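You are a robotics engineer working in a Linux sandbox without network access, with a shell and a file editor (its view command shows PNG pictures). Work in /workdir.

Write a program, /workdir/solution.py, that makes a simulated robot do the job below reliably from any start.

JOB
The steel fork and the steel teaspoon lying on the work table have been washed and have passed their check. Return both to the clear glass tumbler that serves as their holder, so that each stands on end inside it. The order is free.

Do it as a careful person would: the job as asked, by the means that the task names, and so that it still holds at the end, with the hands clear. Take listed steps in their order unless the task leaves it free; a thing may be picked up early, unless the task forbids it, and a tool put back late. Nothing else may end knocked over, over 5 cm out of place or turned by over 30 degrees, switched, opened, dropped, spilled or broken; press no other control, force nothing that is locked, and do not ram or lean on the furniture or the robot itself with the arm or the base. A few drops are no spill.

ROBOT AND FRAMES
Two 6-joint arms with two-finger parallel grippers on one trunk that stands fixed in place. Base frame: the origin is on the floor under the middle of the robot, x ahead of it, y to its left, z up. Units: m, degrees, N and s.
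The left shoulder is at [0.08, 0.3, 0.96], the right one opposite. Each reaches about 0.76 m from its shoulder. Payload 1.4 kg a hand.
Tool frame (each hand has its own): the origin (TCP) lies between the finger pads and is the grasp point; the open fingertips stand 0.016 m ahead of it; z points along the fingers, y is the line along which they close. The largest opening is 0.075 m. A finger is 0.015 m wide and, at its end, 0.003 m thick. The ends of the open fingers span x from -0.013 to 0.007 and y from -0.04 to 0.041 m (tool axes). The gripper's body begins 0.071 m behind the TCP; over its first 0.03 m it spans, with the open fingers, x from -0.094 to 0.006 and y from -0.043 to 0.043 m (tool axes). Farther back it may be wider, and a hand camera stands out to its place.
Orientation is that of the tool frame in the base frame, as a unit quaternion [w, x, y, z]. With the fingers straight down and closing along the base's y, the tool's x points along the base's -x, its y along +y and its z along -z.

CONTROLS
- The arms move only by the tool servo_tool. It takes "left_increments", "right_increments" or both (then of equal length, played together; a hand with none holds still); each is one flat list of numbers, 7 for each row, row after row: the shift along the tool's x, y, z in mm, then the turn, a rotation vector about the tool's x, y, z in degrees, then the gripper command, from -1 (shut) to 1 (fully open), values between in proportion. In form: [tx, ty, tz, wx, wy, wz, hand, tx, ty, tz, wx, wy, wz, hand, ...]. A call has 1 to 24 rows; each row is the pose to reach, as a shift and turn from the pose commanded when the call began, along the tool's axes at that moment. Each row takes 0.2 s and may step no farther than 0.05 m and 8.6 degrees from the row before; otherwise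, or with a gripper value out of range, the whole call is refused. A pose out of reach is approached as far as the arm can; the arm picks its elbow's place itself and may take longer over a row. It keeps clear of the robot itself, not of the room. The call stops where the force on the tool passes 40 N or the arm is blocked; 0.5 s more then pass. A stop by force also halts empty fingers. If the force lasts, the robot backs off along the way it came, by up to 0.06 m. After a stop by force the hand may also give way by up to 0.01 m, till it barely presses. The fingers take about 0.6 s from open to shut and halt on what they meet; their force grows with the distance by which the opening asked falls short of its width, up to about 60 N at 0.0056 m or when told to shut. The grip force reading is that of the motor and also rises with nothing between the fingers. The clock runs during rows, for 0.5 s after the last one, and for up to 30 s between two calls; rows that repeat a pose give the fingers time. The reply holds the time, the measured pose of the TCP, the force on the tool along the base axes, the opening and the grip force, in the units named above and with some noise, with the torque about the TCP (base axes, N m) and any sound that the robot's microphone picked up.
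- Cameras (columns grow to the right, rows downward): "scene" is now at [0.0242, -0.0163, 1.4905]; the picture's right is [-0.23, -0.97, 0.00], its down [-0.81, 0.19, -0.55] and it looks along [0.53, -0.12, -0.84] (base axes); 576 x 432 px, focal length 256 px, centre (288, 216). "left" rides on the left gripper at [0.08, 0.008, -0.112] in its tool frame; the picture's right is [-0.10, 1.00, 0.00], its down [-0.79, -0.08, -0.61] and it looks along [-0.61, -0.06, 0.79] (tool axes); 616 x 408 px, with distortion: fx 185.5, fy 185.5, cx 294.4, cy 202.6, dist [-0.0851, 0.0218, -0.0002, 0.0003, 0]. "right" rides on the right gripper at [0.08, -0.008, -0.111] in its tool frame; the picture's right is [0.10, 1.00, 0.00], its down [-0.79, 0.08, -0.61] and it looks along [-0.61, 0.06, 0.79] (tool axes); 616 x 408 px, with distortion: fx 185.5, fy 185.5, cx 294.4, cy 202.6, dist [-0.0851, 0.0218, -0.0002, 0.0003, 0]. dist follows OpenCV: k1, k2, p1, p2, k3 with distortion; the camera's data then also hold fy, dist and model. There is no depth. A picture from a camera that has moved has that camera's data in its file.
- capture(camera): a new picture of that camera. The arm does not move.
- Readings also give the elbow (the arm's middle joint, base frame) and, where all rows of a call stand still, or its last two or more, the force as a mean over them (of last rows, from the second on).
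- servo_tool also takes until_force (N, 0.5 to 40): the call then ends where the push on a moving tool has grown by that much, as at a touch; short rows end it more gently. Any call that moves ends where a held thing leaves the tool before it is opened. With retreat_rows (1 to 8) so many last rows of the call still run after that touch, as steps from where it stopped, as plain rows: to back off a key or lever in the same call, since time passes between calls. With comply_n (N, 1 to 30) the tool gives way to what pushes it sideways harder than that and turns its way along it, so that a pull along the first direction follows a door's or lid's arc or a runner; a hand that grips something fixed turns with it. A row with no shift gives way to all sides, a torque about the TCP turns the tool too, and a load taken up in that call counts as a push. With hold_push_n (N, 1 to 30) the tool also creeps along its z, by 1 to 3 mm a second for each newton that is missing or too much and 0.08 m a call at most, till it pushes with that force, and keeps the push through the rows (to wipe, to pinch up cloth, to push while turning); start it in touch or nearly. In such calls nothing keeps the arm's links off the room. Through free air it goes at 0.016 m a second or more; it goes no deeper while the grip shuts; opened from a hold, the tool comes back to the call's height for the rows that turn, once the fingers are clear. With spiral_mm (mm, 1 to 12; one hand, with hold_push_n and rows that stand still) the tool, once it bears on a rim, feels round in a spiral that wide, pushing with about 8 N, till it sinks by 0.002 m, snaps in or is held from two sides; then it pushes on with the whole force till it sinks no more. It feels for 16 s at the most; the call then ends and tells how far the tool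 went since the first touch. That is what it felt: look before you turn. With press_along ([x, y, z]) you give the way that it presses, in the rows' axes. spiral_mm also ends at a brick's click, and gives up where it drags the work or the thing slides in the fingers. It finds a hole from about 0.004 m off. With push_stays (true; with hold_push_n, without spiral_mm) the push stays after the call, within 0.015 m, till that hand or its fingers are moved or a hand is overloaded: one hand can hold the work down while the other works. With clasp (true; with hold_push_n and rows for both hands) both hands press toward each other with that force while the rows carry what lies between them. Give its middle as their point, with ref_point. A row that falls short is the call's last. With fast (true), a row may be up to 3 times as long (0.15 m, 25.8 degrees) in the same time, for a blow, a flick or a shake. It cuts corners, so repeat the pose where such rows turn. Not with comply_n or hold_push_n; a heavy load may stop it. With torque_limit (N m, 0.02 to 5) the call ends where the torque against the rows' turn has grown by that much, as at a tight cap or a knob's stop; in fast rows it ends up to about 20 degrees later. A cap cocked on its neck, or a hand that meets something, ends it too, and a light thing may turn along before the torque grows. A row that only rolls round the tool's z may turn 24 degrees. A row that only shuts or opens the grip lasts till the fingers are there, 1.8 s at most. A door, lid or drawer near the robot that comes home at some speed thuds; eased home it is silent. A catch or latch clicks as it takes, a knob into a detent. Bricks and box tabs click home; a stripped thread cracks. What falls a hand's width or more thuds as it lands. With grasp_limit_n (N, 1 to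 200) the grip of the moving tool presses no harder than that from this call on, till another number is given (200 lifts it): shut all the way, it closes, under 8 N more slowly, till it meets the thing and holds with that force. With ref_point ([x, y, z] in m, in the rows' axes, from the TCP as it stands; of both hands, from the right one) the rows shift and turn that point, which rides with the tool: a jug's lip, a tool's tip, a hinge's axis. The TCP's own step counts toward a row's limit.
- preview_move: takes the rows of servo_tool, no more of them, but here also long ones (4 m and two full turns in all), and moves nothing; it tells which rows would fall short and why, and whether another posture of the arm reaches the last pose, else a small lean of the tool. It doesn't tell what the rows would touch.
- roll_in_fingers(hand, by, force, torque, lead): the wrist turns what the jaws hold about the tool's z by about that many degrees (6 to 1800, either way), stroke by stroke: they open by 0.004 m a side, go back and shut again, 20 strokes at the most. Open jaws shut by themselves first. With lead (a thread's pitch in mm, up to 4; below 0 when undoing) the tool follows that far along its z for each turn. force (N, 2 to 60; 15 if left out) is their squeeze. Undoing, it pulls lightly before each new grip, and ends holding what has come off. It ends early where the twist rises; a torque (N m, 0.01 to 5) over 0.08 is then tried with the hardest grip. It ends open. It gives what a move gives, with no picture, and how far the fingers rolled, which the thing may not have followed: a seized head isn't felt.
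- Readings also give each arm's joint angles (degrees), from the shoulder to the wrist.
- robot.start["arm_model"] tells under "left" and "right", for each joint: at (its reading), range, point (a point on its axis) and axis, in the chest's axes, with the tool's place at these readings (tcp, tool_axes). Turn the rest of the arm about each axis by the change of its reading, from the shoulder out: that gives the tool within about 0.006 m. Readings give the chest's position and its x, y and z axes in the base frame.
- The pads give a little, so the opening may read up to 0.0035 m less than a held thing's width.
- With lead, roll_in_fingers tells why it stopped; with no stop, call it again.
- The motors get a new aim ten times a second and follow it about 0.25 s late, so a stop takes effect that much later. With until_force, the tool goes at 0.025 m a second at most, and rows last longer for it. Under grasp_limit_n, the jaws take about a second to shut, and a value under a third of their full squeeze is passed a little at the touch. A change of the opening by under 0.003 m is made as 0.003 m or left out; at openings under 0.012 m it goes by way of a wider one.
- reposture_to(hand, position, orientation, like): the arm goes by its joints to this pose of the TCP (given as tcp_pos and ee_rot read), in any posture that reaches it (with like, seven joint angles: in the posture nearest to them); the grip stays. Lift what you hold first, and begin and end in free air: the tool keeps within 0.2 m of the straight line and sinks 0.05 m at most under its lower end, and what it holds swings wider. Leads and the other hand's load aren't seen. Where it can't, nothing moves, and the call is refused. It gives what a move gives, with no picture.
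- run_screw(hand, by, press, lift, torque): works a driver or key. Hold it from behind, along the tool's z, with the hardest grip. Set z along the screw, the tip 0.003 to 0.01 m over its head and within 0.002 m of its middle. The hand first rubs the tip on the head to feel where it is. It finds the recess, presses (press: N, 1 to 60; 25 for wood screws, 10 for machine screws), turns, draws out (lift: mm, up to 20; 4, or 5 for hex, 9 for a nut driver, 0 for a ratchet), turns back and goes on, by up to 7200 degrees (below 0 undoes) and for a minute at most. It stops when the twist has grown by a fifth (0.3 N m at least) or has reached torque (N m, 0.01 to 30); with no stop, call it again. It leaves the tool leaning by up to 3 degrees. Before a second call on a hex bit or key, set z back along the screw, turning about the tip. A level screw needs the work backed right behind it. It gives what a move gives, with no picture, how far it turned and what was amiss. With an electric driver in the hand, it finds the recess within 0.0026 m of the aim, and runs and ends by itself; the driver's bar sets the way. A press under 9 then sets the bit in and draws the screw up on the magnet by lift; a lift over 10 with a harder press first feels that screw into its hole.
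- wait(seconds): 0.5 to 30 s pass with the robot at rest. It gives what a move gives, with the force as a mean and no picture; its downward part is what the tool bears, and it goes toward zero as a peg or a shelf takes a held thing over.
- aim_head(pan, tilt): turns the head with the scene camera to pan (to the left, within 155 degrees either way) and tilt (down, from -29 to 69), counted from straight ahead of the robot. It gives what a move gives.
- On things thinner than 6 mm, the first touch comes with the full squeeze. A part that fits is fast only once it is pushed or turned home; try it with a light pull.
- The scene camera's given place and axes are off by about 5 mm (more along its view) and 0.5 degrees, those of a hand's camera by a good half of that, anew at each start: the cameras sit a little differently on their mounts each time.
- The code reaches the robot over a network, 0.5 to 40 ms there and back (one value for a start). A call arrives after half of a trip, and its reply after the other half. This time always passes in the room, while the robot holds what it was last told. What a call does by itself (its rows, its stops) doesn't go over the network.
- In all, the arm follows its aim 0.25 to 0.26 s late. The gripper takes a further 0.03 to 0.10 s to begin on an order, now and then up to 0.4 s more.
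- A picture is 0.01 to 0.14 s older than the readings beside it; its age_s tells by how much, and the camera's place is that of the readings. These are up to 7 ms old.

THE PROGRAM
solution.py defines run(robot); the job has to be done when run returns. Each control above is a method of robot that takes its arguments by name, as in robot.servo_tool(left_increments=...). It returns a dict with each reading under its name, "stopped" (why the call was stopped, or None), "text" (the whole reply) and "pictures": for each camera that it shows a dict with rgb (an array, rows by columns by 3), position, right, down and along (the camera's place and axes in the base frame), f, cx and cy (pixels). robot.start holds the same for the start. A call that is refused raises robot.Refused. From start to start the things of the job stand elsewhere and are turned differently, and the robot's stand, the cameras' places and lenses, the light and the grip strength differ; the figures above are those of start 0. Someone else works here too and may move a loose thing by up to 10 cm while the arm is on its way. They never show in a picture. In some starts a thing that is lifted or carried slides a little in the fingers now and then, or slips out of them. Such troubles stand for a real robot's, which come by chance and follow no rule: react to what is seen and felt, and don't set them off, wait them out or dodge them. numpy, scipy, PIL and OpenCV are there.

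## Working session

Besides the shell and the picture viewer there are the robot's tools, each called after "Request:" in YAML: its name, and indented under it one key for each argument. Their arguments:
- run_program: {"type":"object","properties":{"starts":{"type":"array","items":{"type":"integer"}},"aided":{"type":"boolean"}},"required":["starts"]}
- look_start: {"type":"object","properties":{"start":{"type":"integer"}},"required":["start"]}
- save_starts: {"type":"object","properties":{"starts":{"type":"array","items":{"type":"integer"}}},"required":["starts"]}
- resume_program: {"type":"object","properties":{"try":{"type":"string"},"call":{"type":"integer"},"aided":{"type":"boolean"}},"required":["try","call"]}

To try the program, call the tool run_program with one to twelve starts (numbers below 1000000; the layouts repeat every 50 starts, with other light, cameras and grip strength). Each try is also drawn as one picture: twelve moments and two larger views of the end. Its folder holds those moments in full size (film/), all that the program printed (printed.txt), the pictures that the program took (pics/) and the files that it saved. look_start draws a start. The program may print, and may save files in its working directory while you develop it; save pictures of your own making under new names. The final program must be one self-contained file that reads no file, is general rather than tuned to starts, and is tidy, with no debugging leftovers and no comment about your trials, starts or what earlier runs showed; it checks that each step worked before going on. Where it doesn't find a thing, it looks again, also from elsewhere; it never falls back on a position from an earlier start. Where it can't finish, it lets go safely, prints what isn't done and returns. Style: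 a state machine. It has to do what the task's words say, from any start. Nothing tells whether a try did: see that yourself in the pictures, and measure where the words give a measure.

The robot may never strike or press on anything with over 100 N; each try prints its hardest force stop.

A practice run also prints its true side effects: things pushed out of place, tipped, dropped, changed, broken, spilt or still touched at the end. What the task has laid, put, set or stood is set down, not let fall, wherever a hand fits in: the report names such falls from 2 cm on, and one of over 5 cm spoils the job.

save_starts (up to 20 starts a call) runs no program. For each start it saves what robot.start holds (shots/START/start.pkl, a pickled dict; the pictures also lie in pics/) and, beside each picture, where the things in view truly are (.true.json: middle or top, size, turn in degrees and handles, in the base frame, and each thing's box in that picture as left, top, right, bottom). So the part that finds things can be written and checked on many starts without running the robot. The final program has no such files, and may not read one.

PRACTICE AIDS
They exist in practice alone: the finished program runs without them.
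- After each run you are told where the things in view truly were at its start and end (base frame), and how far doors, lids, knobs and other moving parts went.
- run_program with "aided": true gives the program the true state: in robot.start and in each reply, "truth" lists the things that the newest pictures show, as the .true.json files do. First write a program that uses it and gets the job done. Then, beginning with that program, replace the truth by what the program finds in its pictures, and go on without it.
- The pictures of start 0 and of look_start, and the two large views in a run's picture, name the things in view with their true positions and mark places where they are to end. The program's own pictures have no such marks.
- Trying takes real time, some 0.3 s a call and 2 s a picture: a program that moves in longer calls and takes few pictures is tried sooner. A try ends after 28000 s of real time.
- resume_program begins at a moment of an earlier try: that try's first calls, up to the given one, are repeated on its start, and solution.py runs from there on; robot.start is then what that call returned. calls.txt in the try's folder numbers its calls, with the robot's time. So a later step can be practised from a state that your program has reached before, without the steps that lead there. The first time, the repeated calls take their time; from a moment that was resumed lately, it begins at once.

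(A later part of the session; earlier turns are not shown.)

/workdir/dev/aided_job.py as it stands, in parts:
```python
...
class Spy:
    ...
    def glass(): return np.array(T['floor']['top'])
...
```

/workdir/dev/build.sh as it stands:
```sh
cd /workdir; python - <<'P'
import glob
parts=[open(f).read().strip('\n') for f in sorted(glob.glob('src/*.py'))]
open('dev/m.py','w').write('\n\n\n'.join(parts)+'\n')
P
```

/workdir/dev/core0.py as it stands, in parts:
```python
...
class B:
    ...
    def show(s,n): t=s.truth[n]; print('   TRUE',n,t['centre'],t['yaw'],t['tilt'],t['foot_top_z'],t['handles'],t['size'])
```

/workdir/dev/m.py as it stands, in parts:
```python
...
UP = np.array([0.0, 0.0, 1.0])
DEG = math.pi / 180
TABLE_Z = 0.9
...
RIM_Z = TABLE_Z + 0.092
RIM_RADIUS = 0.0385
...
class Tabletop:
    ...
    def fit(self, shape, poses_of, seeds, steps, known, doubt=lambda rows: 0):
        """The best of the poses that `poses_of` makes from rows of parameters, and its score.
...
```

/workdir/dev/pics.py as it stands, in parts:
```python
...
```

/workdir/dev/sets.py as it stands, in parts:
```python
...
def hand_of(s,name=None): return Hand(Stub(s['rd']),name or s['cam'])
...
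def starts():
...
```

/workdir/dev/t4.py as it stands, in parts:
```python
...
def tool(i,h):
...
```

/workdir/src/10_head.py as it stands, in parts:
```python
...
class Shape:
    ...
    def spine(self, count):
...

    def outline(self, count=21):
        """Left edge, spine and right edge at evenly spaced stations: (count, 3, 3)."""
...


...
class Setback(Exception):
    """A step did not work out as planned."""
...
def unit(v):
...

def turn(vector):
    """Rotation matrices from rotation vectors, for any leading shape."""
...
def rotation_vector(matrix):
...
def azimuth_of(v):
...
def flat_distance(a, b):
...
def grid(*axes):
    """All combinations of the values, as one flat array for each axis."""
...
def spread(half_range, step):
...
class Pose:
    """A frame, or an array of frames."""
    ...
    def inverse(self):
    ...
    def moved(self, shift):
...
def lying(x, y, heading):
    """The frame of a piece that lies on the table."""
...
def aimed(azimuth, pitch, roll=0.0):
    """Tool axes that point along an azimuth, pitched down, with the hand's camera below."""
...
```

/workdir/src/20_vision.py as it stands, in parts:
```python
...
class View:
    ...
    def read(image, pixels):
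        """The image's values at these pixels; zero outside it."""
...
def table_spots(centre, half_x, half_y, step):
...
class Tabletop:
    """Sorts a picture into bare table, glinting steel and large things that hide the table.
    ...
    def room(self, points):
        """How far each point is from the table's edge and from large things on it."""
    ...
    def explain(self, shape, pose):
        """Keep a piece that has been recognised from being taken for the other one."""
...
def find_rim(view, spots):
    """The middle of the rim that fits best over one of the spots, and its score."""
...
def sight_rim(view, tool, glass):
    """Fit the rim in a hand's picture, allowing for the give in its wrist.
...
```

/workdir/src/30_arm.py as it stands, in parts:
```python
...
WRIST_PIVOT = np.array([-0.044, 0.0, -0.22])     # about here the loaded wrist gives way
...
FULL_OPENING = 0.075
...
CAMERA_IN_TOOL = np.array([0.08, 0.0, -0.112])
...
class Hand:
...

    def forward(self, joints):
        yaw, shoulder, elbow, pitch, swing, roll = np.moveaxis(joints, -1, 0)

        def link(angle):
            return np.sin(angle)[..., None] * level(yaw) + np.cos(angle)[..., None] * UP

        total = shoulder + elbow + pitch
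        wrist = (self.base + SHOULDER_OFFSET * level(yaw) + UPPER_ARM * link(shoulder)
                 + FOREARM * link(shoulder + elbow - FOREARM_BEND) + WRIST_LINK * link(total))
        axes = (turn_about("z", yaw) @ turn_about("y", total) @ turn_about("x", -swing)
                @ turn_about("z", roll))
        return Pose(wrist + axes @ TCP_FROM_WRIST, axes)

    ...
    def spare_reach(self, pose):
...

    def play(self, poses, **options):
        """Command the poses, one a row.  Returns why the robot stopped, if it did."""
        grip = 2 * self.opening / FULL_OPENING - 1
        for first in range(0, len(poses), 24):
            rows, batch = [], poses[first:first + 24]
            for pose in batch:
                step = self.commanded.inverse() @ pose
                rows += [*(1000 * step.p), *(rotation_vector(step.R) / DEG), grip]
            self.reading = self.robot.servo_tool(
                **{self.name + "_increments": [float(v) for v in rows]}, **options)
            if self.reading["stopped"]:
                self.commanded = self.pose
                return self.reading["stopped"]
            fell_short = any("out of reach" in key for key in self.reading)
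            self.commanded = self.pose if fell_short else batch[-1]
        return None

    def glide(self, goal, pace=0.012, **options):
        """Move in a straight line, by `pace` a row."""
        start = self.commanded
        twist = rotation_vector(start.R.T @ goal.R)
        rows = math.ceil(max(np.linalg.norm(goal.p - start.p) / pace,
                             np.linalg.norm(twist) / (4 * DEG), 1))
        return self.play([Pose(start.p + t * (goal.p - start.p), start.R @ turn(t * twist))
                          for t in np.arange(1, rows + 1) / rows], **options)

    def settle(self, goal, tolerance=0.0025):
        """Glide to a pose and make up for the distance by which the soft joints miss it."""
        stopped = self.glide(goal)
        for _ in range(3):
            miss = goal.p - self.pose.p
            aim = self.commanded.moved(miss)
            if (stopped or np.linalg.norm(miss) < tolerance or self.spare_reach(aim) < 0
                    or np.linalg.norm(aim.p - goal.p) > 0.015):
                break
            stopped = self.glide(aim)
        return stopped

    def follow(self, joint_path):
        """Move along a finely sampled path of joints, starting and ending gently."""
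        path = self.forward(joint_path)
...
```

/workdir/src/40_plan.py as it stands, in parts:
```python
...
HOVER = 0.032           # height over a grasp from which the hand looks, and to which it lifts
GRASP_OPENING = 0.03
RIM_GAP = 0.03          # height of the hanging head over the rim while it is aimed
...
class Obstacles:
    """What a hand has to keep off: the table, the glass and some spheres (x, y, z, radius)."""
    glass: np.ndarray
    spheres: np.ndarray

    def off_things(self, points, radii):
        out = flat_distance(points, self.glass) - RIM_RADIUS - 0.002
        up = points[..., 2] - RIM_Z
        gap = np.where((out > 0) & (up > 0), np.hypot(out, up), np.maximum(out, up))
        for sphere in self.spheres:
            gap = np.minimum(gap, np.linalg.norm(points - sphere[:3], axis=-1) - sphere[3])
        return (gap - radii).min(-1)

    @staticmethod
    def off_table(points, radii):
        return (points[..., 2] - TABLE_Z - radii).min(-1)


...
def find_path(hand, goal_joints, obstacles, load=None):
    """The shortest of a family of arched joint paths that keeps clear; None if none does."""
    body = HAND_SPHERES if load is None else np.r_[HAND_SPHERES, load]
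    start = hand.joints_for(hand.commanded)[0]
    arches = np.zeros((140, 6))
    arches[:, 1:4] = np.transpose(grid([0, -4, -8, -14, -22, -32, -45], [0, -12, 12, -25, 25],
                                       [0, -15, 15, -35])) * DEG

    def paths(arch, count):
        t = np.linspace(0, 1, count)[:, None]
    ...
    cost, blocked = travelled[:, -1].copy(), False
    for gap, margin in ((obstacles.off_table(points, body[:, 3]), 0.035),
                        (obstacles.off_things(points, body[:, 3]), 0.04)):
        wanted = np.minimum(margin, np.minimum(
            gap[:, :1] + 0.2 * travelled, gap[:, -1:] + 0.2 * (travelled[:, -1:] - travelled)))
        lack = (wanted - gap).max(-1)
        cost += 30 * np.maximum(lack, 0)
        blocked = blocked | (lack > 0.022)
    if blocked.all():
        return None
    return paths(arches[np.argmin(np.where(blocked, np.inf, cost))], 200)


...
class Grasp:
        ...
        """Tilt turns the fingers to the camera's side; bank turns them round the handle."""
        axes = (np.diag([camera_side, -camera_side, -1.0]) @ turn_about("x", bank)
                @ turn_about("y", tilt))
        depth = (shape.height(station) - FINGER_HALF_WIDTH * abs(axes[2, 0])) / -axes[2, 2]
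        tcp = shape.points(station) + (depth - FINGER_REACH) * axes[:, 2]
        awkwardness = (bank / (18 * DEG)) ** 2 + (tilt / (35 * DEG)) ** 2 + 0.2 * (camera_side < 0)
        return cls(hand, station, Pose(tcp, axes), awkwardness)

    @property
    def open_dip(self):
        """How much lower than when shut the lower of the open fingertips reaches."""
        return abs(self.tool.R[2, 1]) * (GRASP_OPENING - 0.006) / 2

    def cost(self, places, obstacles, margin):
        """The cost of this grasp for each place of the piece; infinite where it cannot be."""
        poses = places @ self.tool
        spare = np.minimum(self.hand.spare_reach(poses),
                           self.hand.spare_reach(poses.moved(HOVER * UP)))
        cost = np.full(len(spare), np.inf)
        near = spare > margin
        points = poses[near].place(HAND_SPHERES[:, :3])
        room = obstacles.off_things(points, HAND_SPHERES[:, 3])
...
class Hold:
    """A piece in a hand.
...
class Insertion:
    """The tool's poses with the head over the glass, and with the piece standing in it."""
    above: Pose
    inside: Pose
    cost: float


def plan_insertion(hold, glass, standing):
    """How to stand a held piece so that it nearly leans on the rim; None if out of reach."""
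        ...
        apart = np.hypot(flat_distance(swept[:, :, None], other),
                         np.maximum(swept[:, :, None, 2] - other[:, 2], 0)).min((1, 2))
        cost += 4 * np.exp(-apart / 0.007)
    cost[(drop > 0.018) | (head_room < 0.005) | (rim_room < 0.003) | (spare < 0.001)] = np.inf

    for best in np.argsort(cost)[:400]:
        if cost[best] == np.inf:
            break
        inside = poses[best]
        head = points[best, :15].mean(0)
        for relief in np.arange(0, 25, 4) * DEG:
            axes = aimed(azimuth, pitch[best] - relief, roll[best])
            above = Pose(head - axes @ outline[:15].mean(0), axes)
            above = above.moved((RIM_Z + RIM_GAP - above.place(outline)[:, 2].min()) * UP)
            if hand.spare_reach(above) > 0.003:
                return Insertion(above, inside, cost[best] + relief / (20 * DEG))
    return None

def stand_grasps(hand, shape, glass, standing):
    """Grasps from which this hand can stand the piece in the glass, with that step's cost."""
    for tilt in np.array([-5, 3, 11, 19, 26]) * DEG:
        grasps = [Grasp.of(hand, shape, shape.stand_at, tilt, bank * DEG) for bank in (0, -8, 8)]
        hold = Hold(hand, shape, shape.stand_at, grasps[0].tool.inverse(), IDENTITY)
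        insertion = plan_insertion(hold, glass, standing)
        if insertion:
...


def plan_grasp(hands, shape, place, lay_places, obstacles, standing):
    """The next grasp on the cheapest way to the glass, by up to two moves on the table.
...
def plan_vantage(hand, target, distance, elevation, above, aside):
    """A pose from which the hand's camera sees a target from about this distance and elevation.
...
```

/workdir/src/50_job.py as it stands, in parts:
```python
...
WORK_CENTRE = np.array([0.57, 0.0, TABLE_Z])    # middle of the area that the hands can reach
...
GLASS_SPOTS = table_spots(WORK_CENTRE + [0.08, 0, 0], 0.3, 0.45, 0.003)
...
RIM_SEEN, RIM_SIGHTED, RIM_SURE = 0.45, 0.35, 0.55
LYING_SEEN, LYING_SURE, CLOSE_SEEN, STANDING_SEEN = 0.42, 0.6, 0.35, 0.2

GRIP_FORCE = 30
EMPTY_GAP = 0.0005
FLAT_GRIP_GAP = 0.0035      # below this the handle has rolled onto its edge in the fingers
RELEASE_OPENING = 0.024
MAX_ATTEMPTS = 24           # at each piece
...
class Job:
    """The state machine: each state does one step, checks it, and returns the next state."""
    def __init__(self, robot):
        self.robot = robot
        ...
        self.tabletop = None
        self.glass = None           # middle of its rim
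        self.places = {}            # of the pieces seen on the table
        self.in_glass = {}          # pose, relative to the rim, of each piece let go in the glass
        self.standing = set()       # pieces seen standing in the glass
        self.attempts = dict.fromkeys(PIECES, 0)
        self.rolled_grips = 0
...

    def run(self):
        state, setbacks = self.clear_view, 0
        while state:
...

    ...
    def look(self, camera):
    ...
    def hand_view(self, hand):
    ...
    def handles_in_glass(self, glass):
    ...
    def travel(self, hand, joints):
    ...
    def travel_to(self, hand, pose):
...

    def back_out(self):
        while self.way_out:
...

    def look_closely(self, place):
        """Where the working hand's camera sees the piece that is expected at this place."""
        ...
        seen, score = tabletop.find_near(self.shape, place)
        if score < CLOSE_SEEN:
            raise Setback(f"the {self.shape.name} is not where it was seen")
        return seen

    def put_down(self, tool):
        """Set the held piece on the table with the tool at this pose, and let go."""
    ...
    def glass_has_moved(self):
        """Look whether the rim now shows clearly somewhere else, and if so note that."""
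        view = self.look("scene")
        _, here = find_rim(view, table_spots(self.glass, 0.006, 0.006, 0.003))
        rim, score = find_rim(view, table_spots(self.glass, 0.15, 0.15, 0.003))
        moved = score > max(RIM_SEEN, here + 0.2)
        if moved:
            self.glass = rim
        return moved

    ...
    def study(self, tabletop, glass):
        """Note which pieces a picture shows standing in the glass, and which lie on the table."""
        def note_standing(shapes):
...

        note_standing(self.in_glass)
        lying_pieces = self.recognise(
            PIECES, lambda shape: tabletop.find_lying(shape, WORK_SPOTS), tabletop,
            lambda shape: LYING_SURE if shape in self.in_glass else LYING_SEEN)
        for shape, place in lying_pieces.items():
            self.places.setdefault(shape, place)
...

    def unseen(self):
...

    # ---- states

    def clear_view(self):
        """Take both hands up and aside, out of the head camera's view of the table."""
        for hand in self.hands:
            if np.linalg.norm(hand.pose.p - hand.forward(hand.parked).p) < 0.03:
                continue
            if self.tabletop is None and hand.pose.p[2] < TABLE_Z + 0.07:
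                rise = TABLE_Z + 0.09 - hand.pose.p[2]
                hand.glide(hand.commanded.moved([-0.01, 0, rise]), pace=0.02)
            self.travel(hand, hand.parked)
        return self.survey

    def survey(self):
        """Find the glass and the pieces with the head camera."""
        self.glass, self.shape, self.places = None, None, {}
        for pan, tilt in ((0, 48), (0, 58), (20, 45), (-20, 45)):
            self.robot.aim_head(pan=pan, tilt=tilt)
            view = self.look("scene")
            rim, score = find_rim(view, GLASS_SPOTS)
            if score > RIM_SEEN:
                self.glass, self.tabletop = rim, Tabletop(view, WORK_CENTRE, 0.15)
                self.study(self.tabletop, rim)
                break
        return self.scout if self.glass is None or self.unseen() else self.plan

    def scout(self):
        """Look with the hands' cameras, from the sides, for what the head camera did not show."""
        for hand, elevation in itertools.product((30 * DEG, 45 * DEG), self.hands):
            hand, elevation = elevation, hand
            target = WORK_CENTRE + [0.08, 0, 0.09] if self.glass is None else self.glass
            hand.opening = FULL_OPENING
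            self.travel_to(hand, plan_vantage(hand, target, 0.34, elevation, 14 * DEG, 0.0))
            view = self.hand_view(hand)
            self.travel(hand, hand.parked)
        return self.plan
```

```bash
cd /workdir && python - <<'E'
s=open('src/30_arm.py').read()
a=s.index('    def play(self, poses')
s=s[:a]+'''    def play(self, poses, **options):
        """Command the poses, one a row."""
        grip = 2 * self.opening / FULL_OPENING - 1
        for first in range(0, len(poses), 24):
            rows, batch = [], poses[first:first + 24]
            for pose in batch:
                step = self.commanded.inverse() @ pose
                rows += [*(1000 * step.p), *(rotation_vector(step.R) / DEG), grip]
            self.reading = self.robot.servo_tool(
                **{self.name + "_increments": [float(v) for v in rows]}, **options)
            stopped = self.reading["stopped"]
            fell_short = stopped or any("out of reach" in key for key in self.reading)
            self.commanded = self.pose if fell_short else batch[-1]
            if stopped:
                raise Setback(f"the {self.name} hand was stopped: {stopped}")

    def glide(self, goal, pace=0.012):
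        """Move in a straight line, by `pace` a row."""
        start = self.commanded
        twist = rotation_vector(start.R.T @ goal.R)
        rows = math.ceil(max(np.linalg.norm(goal.p - start.p) / pace,
                             np.linalg.norm(twist) / (4 * DEG), 1))
        self.play([Pose(start.p + t * (goal.p - start.p), start.R @ turn(t * twist))
                   for t in np.arange(1, rows + 1) / rows])

    def settle(self, goal, most=0.015):
        """Glide to a pose and make up for the distance by which the soft joints miss it."""
        self.glide(goal)
        for _ in range(3):
            miss = goal.p - self.pose.p
            aim = self.commanded.moved(miss)
            if (np.linalg.norm(miss) < 0.0025 or self.spare_reach(aim) < 0
                    or np.linalg.norm(aim.p - goal.p) > most):
                break
            self.glide(aim)

    def follow(self, joint_path):
        """Move along a finely sampled path of joints, starting and ending gently."""
        path = self.forward(joint_path)
        twists = rotation_vector(np.swapaxes(path.R[:-1], 1, 2) @ path.R[1:])
        effort = np.maximum(np.linalg.norm(np.diff(path.p, axis=0), axis=1) / 0.03,
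                            np.linalg.norm(twists, axis=1) / (6 * DEG))
        effort = np.r_[0, np.cumsum(effort)]
        speeds = np.ones(math.ceil(effort[-1]) + 1)
        speeds[[0, -1]] = 0.5
        marks = np.interp(np.cumsum(speeds) / speeds.sum() * effort[-1], effort,
                          np.arange(len(effort)))
        joints = np.stack([np.interp(marks, np.arange(len(effort)), column)
                           for column in joint_path.T], -1)
        self.play([self.forward(row) for row in joints])

    def touch_down(self, pose, push):
        """Sink on a pose and past it till the table holds the hand `push` above its aim."""
        self.glide(pose.moved(0.004 * UP), pace=0.008)
        stalled = 0.0
        for _ in range(9):
            before = self.pose.p[2]
            self.glide(self.commanded.moved(-0.004 * UP))
            sunk = before - self.pose.p[2]
            stalled = stalled + 0.004 - sunk if sunk < 0.003 else 0.0
            if stalled > 0.003 and self.lag > push:
                return
        raise Setback(f"the {self.name} hand did not feel the table")

    def set_opening(self, opening, rows=4, sink=0.0, **options):
        self.opening = opening
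        self.play([self.commanded.moved(-sink * min(1, row / 2) * UP)
                   for row in range(1, rows + 1)], **options)
'''
s=s.replace('''    def forward(self, joints):''','''    @property
    def lag(self):
        """How far the hand is above where it is told to be."""
        return self.pose.p[2] - self.commanded.p[2]

    def forward(self, joints):''')
open('src/30_arm.py','w').write(s)

s=open('src/40_plan.py').read()
s=s.replace('''    spheres: np.ndarray

    def off_things(self, points, radii):
        out = flat_distance(points, self.glass) - RIM_RADIUS - 0.002
        up = points[..., 2] - RIM_Z
        gap = np.where((out > 0) & (up > 0), np.hypot(out, up), np.maximum(out, up))
''','''    spheres: list

    def off_things(self, points, radii):
        gap = np.ones(points.shape[:-1])
        if self.glass is not None:
            out = flat_distance(points, self.glass) - RIM_RADIUS - 0.002
            up = points[..., 2] - RIM_Z
            gap = np.where((out > 0) & (up > 0), np.hypot(out, up), np.maximum(out, up))
''')
s=s.replace('''paths that keeps clear; None if none does."""''','''paths that keeps clear."""''')
s=s.replace('''    if blocked.all():
        return None
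''','''    if blocked.all():
        raise Setback(f"there is no clear way for the {hand.name} hand")
''')
s=s.replace('''    """The tool's poses with the head over the glass, and with the piece standing in it."""
    above: Pose
    inside: Pose
''','''    """The tool's poses with the head over the glass, just in it, and on its floor."""
    above: Pose
    entered: Pose
    inside: Pose
''')
a=s.index('        inside = poses[best]'); b=s.index('def stand_grasps')
s=s[:a]+'''        offset = points[best, :15].mean(0) - glass
        for relief, share in itertools.product(np.arange(0, 25, 4) * DEG, (0, 0.5)):
            axes = aimed(azimuth, pitch[best] - relief, roll[best])
            above = Pose(glass + share * offset - axes @ outline[:15].mean(0), axes)
            above = above.moved((RIM_Z + RIM_GAP - above.place(outline)[:, 2].min()) * UP)
            entered = above.moved(-(RIM_GAP + 0.022) * UP)
            if min(hand.spare_reach(above), hand.spare_reach(entered)) > 0.003:
                return Insertion(above, entered, poses[best],
                                 cost[best] + relief / (20 * DEG) + 0.5 * share)
    return None


'''+s[b:]
open('src/40_plan.py','w').write(s)

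s=open('src/50_job.py').read()
s=s.replace('''        self.glass = None           # middle of its rim
''','''        self.glass = None           # middle of its rim
        self.glass_in_scene = None  # the same as the head camera has it
''')
s=s.replace('''        self.attempts = dict''','''        self.scouted = set()        # pieces that the hands' cameras have already looked for
        self.misses = []            # shapes and places at which a close look found nothing
        self.attempts = dict''')
s=s.replace('''        if score < CLOSE_SEEN:
            raise''','''        if score < CLOSE_SEEN:
            self.misses.append((self.shape, place))
            raise''')
s=s.replace('''        return seen

''','''        return lying(*seen.p[:2], azimuth_of(seen.R[:, 0]))

''')
s=s.replace('''        view = self.look("scene")
        _, here = find_rim(view, table_spots(self.glass, 0.006, 0.006, 0.003))
        rim, score = find_rim(view, table_spots(self.glass, 0.15, 0.15, 0.003))
''','''        view = self.look("scene")
        _, here = find_rim(view, table_spots(self.glass_in_scene, 0.003, 0.003, 0.003))
        rim, score = find_rim(view, table_spots(self.glass_in_scene, 0.15, 0.15, 0.003))
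''')
s=s.replace('''        if moved:
            self.glass = rim
''','''        if moved:
            self.glass = self.glass_in_scene = rim
''')
s=s.replace('''        note_standing(self.in_glass)
''','''        note_standing(self.in_glass)
        for shape, place in self.misses:
            if sum(flat_distance(place.p, other.p) < 0.015 for _, other in self.misses) > 2:
                tabletop.explain(shape, place)
''')
s=s.replace('''    def back_out(self):''','''    def park(self, hand):
        if np.linalg.norm(hand.pose.p - hand.forward(hand.parked).p) > 0.03:
            self.travel(hand, hand.parked)

    def back_out(self):''')
a=s.index('    # ---- states')
s=s[:a]+'''    # ---- states

    def rise(self):
        """Lift hands that hang below the table top."""
        for hand in self.hands:
            lack = TABLE_Z + 0.09 - hand.pose.p[2]
            if lack > 0.02:
                hand.glide(hand.commanded.moved([-0.01, 0, lack]), pace=0.02)
        return self.survey

    def survey(self):
        """Take the hands aside and find the glass and the pieces with the head camera."""
        for hand in self.hands:
            self.park(hand)
        self.glass, self.shape, self.places = None, None, {}
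        for pan, tilt in ((0, 48), (0, 58), (20, 45), (-20, 45)):
            self.robot.aim_head(pan=pan, tilt=tilt)
            view = self.look("scene")
            rim, score = find_rim(view, GLASS_SPOTS)
            if score > RIM_SEEN:
                self.glass = self.glass_in_scene = rim
                self.tabletop = Tabletop(view, WORK_CENTRE, 0.15)
                self.study(self.tabletop, rim)
                break
        if self.glass is None or not self.scouted.issuperset(self.unseen()):
            return self.scout
        return self.plan

    def scout(self):
        """Look with the hands' cameras, from the sides, for what the head camera did not show."""
        self.scouted.update(self.unseen())
        for (distance, elevation), hand in itertools.product(SCOUT_VIEWS, self.hands):
            target = WORK_CENTRE + [0.08, 0, 0.09] if self.glass is None else self.glass
            hand.opening = FULL_OPENING
            self.travel_to(hand, plan_vantage(hand, target, distance, elevation, 14 * DEG, 0.0))
            view = self.hand_view(hand)
            guess = find_rim(view, GLASS_SPOTS)[0] if self.glass is None else self.glass
            give, rim, score = sight_rim(view, hand.pose, guess)
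            if score > RIM_SIGHTED:
                view.pose = hand.pose @ give @ hand.pose.inverse() @ view.pose
                tabletop = Tabletop(view, rim, 0.2)
                if self.glass is None:
                    self.glass = self.glass_in_scene = rim
                    self.tabletop = tabletop
                self.study(tabletop, rim)
            self.park(hand)
            if self.glass is not None and not self.unseen():
                break
        return self.plan

    def plan(self):
        """Choose the next piece, the grasp, and whether the piece has to be laid better first."""
        waiting = [shape for shape in PIECES
                   if shape in self.places and self.attempts[shape] < MAX_ATTEMPTS]
        if not waiting:
            return self.finish
        self.shape = shape = waiting[0]
        self.attempts[shape] += 1
        self.scouted.discard(shape)
        obstacles = self.obstacles()
        places = lying(*grid(np.arange(0.34, 0.66, 0.03), spread(0.39, 0.03),
                             np.arange(0, 360, 15) * DEG))
        points = places.place(shape.spine(7))
        free = (self.tabletop.room(points).min(-1) > 0.06) & (obstacles.off_things(points, 0) > 0.04)
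        self.grasp, self.lay_place = plan_grasp(self.hands, shape, self.places[shape], places[free],
                                                obstacles, self.handles_in_glass(self.glass))
        return self.approach

    def approach(self):
        """Hover over the piece and find it again with the hand's camera."""
        for hand in self.hands:
            if hand is not self.hand:
                self.park(hand)
        expected = self.places[self.shape]
        self.hand.opening = GRASP_OPENING
        self.travel_to(self.hand, (expected @ self.grasp.tool).moved(HOVER * UP))
        self.places[self.shape] = place = self.look_closely(expected)
        as_planned = (flat_distance(place.p, expected.p) < 0.035
                      and place.R[:, 0] @ expected.R[:, 0] > math.cos(12 * DEG)
                      and self.grasp.cost(place[None], self.obstacles(), 0.0)[0] < np.inf)
        return self.pinch if as_planned else self.plan

    def pinch(self):
        """Set the fingertips on the table astride the handle, close them and lift."""
        hand, grasp, place = self.hand, self.grasp, self.places[self.shape]
        slack = 0.005 if self.lay_place is None else 0.009
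        for tries_left in (2, 1, 0):
            goal = place @ grasp.tool
            self.way_out = [goal.moved(HOVER * UP)]
            hand.settle(self.way_out[0])
            hand.touch_down(goal.moved(grasp.open_dip * UP), push=0.004)
            hand.glide(hand.commanded.moved((hand.lag - 0.0025) * UP))
            felt_height = hand.pose.p[2] - goal.p[2] - grasp.open_dip
            place = self.look_closely(place.moved(felt_height * UP))
            along, across, _ = (hand.pose.p - (place @ grasp.tool).p) @ place.R
            if max(abs(along), abs(across)) < slack * (1 if tries_left else 1.6):
                break
            if not tries_left or grasp.cost(place[None], self.obstacles(), 0.0)[0] == np.inf:
                self.places[self.shape] = place
                self.back_out()
                return self.plan
            self.back_out()

        hand.set_opening(0.0, rows=5, sink=grasp.open_dip, grasp_limit_n=GRIP_FORCE)
        self.picked_from = goal
        self.hold = Hold(hand, self.shape, grasp.station - along,
                         grasp.tool.moved([along, 0, 0]).inverse(), IDENTITY)
        self.back_out()
        if hand.gap < EMPTY_GAP:
            raise Setback(f"the {self.shape.name} is not in the fingers")
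        if self.lay_place is not None:
            return self.lay
        if hand.gap < FLAT_GRIP_GAP and self.rolled_grips < 3:
            self.rolled_grips += 1
            raise Setback(f"the {self.shape.name} has rolled in the fingers")
        return self.sight

    def lay(self):
        """Lay the piece where it can be taken for standing up."""
        self.put_down(self.lay_place @ self.hold.piece.inverse())
        return self.survey

    def sight(self):
        """Find the rim with the holding hand's camera, which shares the fingers' errors."""
        hand, fits = self.hand, []
        for side, elevation in ((1, 32 * DEG), (-1, 32 * DEG), (1, 44 * DEG)):
            self.travel_to(hand, plan_vantage(hand, self.glass, 0.225, elevation, 4 * DEG,
                                              side * hand.side * 26 * DEG))
            fits.append(sight_rim(self.hand_view(hand), hand.pose, self.glass))
            if fits[-1][2] > RIM_SURE:
                break
            if self.glass_has_moved():
                return self.sight
        give, rim, score = max(fits, key=lambda fit: fit[2])
        if score < RIM_SIGHTED:
            raise Setback("the hand's camera does not show the rim")
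        self.hold.give, self.glass = give, rim
        self.insertion = plan_insertion(self.hold, rim, self.handles_in_glass(rim))
        if self.insertion is None:
            raise Setback(f"the {self.shape.name} cannot be stood in the glass from this grasp")
        return self.insert

    def insert(self):
        """Lower the head through the middle of the mouth and down to the glass's floor."""
        hand, insertion = self.hand, self.insertion
        self.travel_to(hand, insertion.above)
        hand.settle(insertion.above)
        if self.glass_has_moved():
            return self.sight
        correction, free_lag = hand.commanded.p - insertion.above.p, hand.lag
        for pose in (insertion.entered, insertion.inside.moved(0.012 * UP)):
            self.way_out.append(hand.commanded)
            aim = pose.moved(correction)
            hand.glide(aim if hand.spare_reach(aim) > 0 else pose, pace=0.008)
            if hand.lag - free_lag > 0.014:
                raise Setback(f"the {self.shape.name} met something on its way down")
        hand.settle(insertion.inside, most=0.01)
        if hand.gap < EMPTY_GAP:
            raise Setback(f"the {self.shape.name} is no longer in the fingers")
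        return self.release

    def release(self):
        """Let go, and draw the fingers off the handle."""
        hand, hold = self.hand, self.hold
        self.in_glass[self.shape] = (hand.pose @ hold.give @ hold.piece).moved(-self.glass)
        back = -unit(hand.pose.R[:, 2] * [1, 1, 0])
        self.hold = None
        self.way_out = [hand.commanded.moved(0.06 * UP + 0.12 * back),
                        hand.commanded.moved(0.015 * UP + 0.016 * back)]
        hand.set_opening(RELEASE_OPENING)
        self.back_out()
        return self.survey

    def recover(self):
        """Bring the hand back into free air, and what it still holds back onto the table."""
        if self.grasp is None:
            return self.rise
        if self.hand.gap < EMPTY_GAP:
            self.hold = None
        if self.hold is None and self.hand.opening < RELEASE_OPENING:
            self.hand.set_opening(RELEASE_OPENING)
        self.back_out()
        if self.hold:
            self.put_down(self.picked_from)
        return self.survey

    def give_up(self):
        self.recover()
        return self.finish

    def finish(self):
        for hand in self.hands:
            self.park(hand)
        return self.report

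    def report(self):
        for shape in PIECES:
            if shape in self.standing:
                print(f"The {shape.name} stands in the glass.")
            elif shape in self.in_glass:
                print(f"Not confirmed: the {shape.name} was let go in the glass but is not seen there.")
            else:
                print(f"Not done: the {shape.name} is not in the glass.")


def run(robot):
    Job(robot).run()
'''
s=s.replace("state, setbacks = self.clear_view, 0","state, setbacks = self.rise, 0")
s=s.replace("GRIP_FORCE = 30","SCOUT_VIEWS = ((0.34, 33 * DEG), (0.42, 45 * DEG))      # distance and elevation\nGRIP_FORCE = 30")
open('src/50_job.py','w').write(s)
E
sh dev/build.sh; cd dev; cat > t20.py <<'E'
from sets import *
import time
rng=np.random.default_rng(0)
for s in starts():
    hands=[hand_of(s,'left'),hand_of(s,'right')]; g=np.r_[s['truth']['floor']['top'][:2],RIM_Z]; out=f"{s['id']} {g[:2]}"
    for h in hands:
        try:
            vs=[plan_vantage(h,g,0.225,e*DEG,4*DEG,sd*h.side*26*DEG) for sd,e in((1,32),(-1,32),(1,44))]+[plan_vantage(h,g,d,e,14*DEG,0) for d,e in SCOUT_VIEWS]
            eyes=[v.place(CAMERA_IN_TOOL[None])[0]-g for v in vs]
            out+=f" {h.name[0]}:"+' '.join(f"{np.linalg.norm(e)*100:.0f}/{np.arcsin(unit(e)[2])/DEG:.0f}" for e in eyes)
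        except Setback as e: out+=' '+str(e)
        for sh in PIECES:
            G=list(stand_grasps(h,sh,g,[]))
            if not G: out+=' -'; continue
            gr,c=min(G,key=lambda x:x[1]+x[0].awkwardness); n=0
            for dr in(0.0,0.012,0.024):
                for pe in(-3,2,7):
                    R=turn([0,pe*DEG,0]); hold=Hold(h,sh,sh.stand_at,gr.tool.inverse(),Pose(WRIST_PIVOT-R@WRIST_PIVOT,R))
                    n+=plan_insertion(hold,g+dr*unit((g-h.base)*[1,1,0]),[]) is not None
            out+=f" [{c:.1f} {n}]"
    print(out,flush=True)
E
timeout 560 python t20.py
```

```text
shot0 [ 0.61  -0.175] l:23/14 23/14 33/26 34/24 44/27 [0.3 9] [0.1 9] r:22/32 22/32 22/35 34/33 42/33 [0.3 9] [0.1 9]
shot1 [ 0.736 -0.029] the left hand cannot get a view of the glass [0.5 9] [0.1 9] r:23/14 22/14 33/26 36/24 45/27 [0.3 9] [0.1 9]
shot2 [ 0.543 -0.05 ] l:22/32 22/32 22/32 34/33 42/33 [0.3 9] [0.1 9] r:22/32 22/32 23/38 34/33 42/33 [0.3 9] [0.1 9]
shot3 [ 0.675 -0.137] the left hand cannot get a view of the glass [0.5 9] [0.1 9] r:22/26 22/26 22/26 34/30 42/30 [0.3 9] [0.1 9]
shot4 [0.606 0.1  ] l:22/32 22/32 22/32 34/33 42/33 [0.3 9] [0.1 9] r:24/23 24/23 22/26 34/27 43/30 [0.4 9] [0.1 9]
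shot5 [ 0.589 -0.059] l:22/26 23/26 22/26 34/30 42/30 [0.3 9] [0.1 9] r:22/32 22/32 22/32 34/33 42/33 [0.3 9] [0.1 9]
shot6 [ 0.73 -0.08] the left hand cannot get a view of the glass [1.0 9] [0.1 9] r:23/17 23/17 29/26 34/24 42/27 [0.4 9] [0.1 9]
shot7 [0.746 0.001] the left hand cannot get a view of the glass [0.5 9] [0.1 9] the right hand cannot get a view of the glass [0.5 9] [0.1 9]
shot8 [ 0.771 -0.013] the left hand cannot get a view of the glass [1.3 9] [0.1 9] the right hand cannot get a view of the glass [0.7 9] [0.1 9]
shot9 [0.702 0.081] l:24/23 24/23 25/26 34/27 42/27 [0.4 9] [0.1 9] the right hand cannot get a view of the glass [0.5 9] [0.1 9]
shot10 [0.698 0.114] l:22/23 23/23 22/26 34/27 42/30 [0.3 9] [0.1 9] the right hand cannot get a view of the glass [0.8 9] [0.1 9]
shot11 [ 0.572 -0.036] l:22/29 23/29 22/29 34/33 42/33 [0.3 9] [0.1 9] r:22/32 22/32 22/35 34/33 42/33 [0.3 9] [0.1 9]
shot12 [0.709 0.026] l:22/17 22/17 28/26 34/24 42/27 [0.4 9] [0.1 9] r:23/14 22/14 33/26 34/24 44/27 [0.3 9] [0.1 9]
shot13 [0.614 0.146] l:22/32 22/32 23/35 34/33 42/33 [0.3 9] [0.1 9] r:22/17 22/17 30/26 34/24 42/27 [0.6 9] [0.1 9]
shot14 [0.549 0.105] l:22/32 22/32 22/41 34/33 42/33 [0.3 9] [0.1 9] r:23/26 22/26 23/26 34/30 42/30 [0.3 9] [0.1 9]
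shot15 [ 0.761 -0.084] the left hand cannot get a view of the glass [2.0 4] [0.3 9] r:23/14 22/14 34/26 36/24 46/27 [0.3 9] [0.1 9]
shot16 [ 0.733 -0.176] the left hand cannot get a view of the glass - [1.2 5] r:22/20 23/20 24/26 34/27 42/27 [0.4 9] [0.1 9]
shot17 [ 0.753 -0.033] the left hand cannot get a view of the glass [0.7 9] [0.1 9] r:24/14 24/14 36/26 34/21 52/27 [0.5 9] [0.1 9]
shot18 [ 0.768 -0.087] the left hand cannot get a view of the glass [5.0 3] [0.6 8] r:24/14 24/14 36/26 34/21 50/27 [0.6 9] [0.1 9]
shot19 [0.554 0.038] l:22/32 22/32 23/35 34/33 42/33 [0.3 9] [0.1 9] r:22/32 22/32 22/32 34/33 42/33 [0.3 9] [0.1 9]
shot20 [ 0.662 -0.044] l:22/20 22/20 26/26 36/27 42/27 [0.4 9] [0.1 9] r:24/26 24/26 24/26 34/30 42/30 [0.3 9] [0.1 9]
shot21 [ 0.569 -0.063] l:23/29 22/29 23/29 34/30 42/33 [0.3 9] [0.1 9] r:22/32 22/32 22/35 34/33 42/33 [0.3 9] [0.1 9]
shot22 [ 0.695 -0.025] l:22/17 22/17 30/26 34/24 42/27 [0.6 9] [0.1 9] r:23/20 23/20 26/26 34/27 42/27 [0.4 9] [0.1 9]
shot23 [ 0.6   -0.061] l:23/26 22/26 23/26 34/30 42/30 [0.3 9] [0.1 9] r:22/32 22/32 22/32 34/33 42/33 [0.3 9] [0.1 9]
shot24 [ 0.735 -0.014] the left hand cannot get a view of the glass [0.5 9] [0.1 9] r:22/14 22/14 34/26 36/24 46/27 [0.3 9] [0.1 9]
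shot25 [0.723 0.047] l:22/17 22/17 28/26 34/24 42/27 [0.6 9] [0.1 9] the right hand cannot get a view of the glass [0.5 9] [0.1 9]
shot26 [0.585 0.145] l:22/32 22/32 23/38 34/33 42/33 [0.3 9] [0.1 9] r:23/20 22/20 27/26 34/27 42/27 [0.4 9] [0.1 9]
shot27 [ 0.735 -0.077] the left hand cannot get a view of the glass [1.0 9] [0.1 9] r:22/17 22/17 30/26 34/24 42/27 [0.6 9] [0.1 9]
shot28 [ 0.818 -0.214] the left hand cannot get a view of the glass - - the right hand cannot get a view of the glass [0.7 9] [0.1 9]
shot29 [ 0.706 -0.109] the left hand cannot get a view of the glass [0.7 9] [0.1 9] r:24/23 24/23 24/26 34/27 42/30 [0.4 9] [0.1 9]
shot30 [ 0.764 -0.028] the left hand cannot get a view of the glass [1.3 9] [0.1 9] the right hand cannot get a view of the glass [0.5 9] [0.1 9]
shot31 [ 0.744 -0.062] the left hand cannot get a view of the glass [1.0 9] [0.1 9] r:24/17 24/17 31/26 34/24 44/27 [0.7 9] [0.1 9]
shot32 [0.695 0.055] l:22/20 22/20 26/26 34/27 42/27 [0.4 9] [0.1 9] r:23/14 23/14 33/26 36/24 45/27 [0.3 9] [0.1 9]
shot33 [ 0.749 -0.029] the left hand cannot get a view of the glass [0.7 9] [0.1 9] r:24/14 24/14 36/26 34/21 50/27 [0.6 9] [0.1 9]
shot34 [0.684 0.147] l:22/26 22/26 22/26 34/30 42/30 [0.3 9] [0.1 9] the right hand cannot get a view of the glass [0.7 9] [0.1 9]
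shot35 [0.735 0.023] l:23/14 23/14 33/26 36/24 45/27 [0.3 9] [0.1 9] the right hand cannot get a view of the glass [0.5 9] [0.1 9]
shot36 [ 0.783 -0.016] the left hand cannot get a view of the glass [1.2 6] [0.1 9] the right hand cannot get a view of the glass [1.3 9] [0.1 9]
shot37 [0.704 0.077] l:22/20 23/20 26/26 34/27 42/27 [0.4 9] [0.1 9] the right hand cannot get a view of the glass [0.5 9] [0.1 9]
shot38 [0.643 0.026] l:22/26 22/26 22/26 34/30 42/30 [0.3 9] [0.1 9] r:22/23 22/23 22/26 34/27 42/30 [0.3 9] [0.1 9]
shot39 [0.616 0.095] l:22/32 22/32 22/32 34/33 42/33 [0.3 9] [0.1 9] r:23/20 23/20 26/26 34/27 42/27 [0.4 9] [0.1 9]
shot40 [0.646 0.183] l:22/32 22/32 22/32 34/33 42/33 [0.3 9] [0.1 9] the right hand cannot get a view of the glass [0.8 9] [0.1 9]
shot41 [0.76  0.021] the left hand cannot get a view of the glass [0.5 9] [0.1 9] the right hand cannot get a view of the glass [1.0 9] [0.1 9]
shot42 [ 0.754 -0.004] the left hand cannot get a view of the glass [0.5 9] [0.1 9] the right hand cannot get a view of the glass [0.5 9] [0.1 9]
shot43 [ 0.683 -0.057] l:24/17 24/17 32/26 34/24 42/27 [0.6 9] [0.1 9] r:22/23 23/23 23/26 34/27 42/30 [0.3 9] [0.1 9]
shot44 [ 0.743 -0.021] the left hand cannot get a view of the glass [0.5 9] [0.1 9] r:24/14 24/14 34/26 34/21 48/27 [0.3 9] [0.1 9]
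shot45 [ 0.7   -0.023] l:24/17 24/17 30/26 34/24 42/27 [0.6 9] [0.1 9] r:24/20 24/20 28/26 36/27 42/27 [0.4 9] [0.1 9]
shot46 [ 0.696 -0.045] l:24/17 24/17 31/26 34/24 43/27 [0.7 9] [0.1 9] r:23/20 22/20 24/26 34/27 42/27 [0.4 9] [0.1 9]
shot47 [0.719 0.055] l:24/20 24/20 30/26 34/24 42/27 [0.4 9] [0.1 9] the right hand cannot get a view of the glass [0.5 9] [0.1 9]
shot48 [ 0.755 -0.004] the left hand cannot get a view of the glass [0.8 9] [0.1 9] the right hand cannot get a view of the glass [0.5 9] [0.1 9]
shot49 [0.588 0.108] l:22/32 22/32 23/35 34/33 42/33 [0.3 9] [0.1 9] r:23/23 22/23 23/26 34/27 42/30 [0.3 9] [0.1 9]
```

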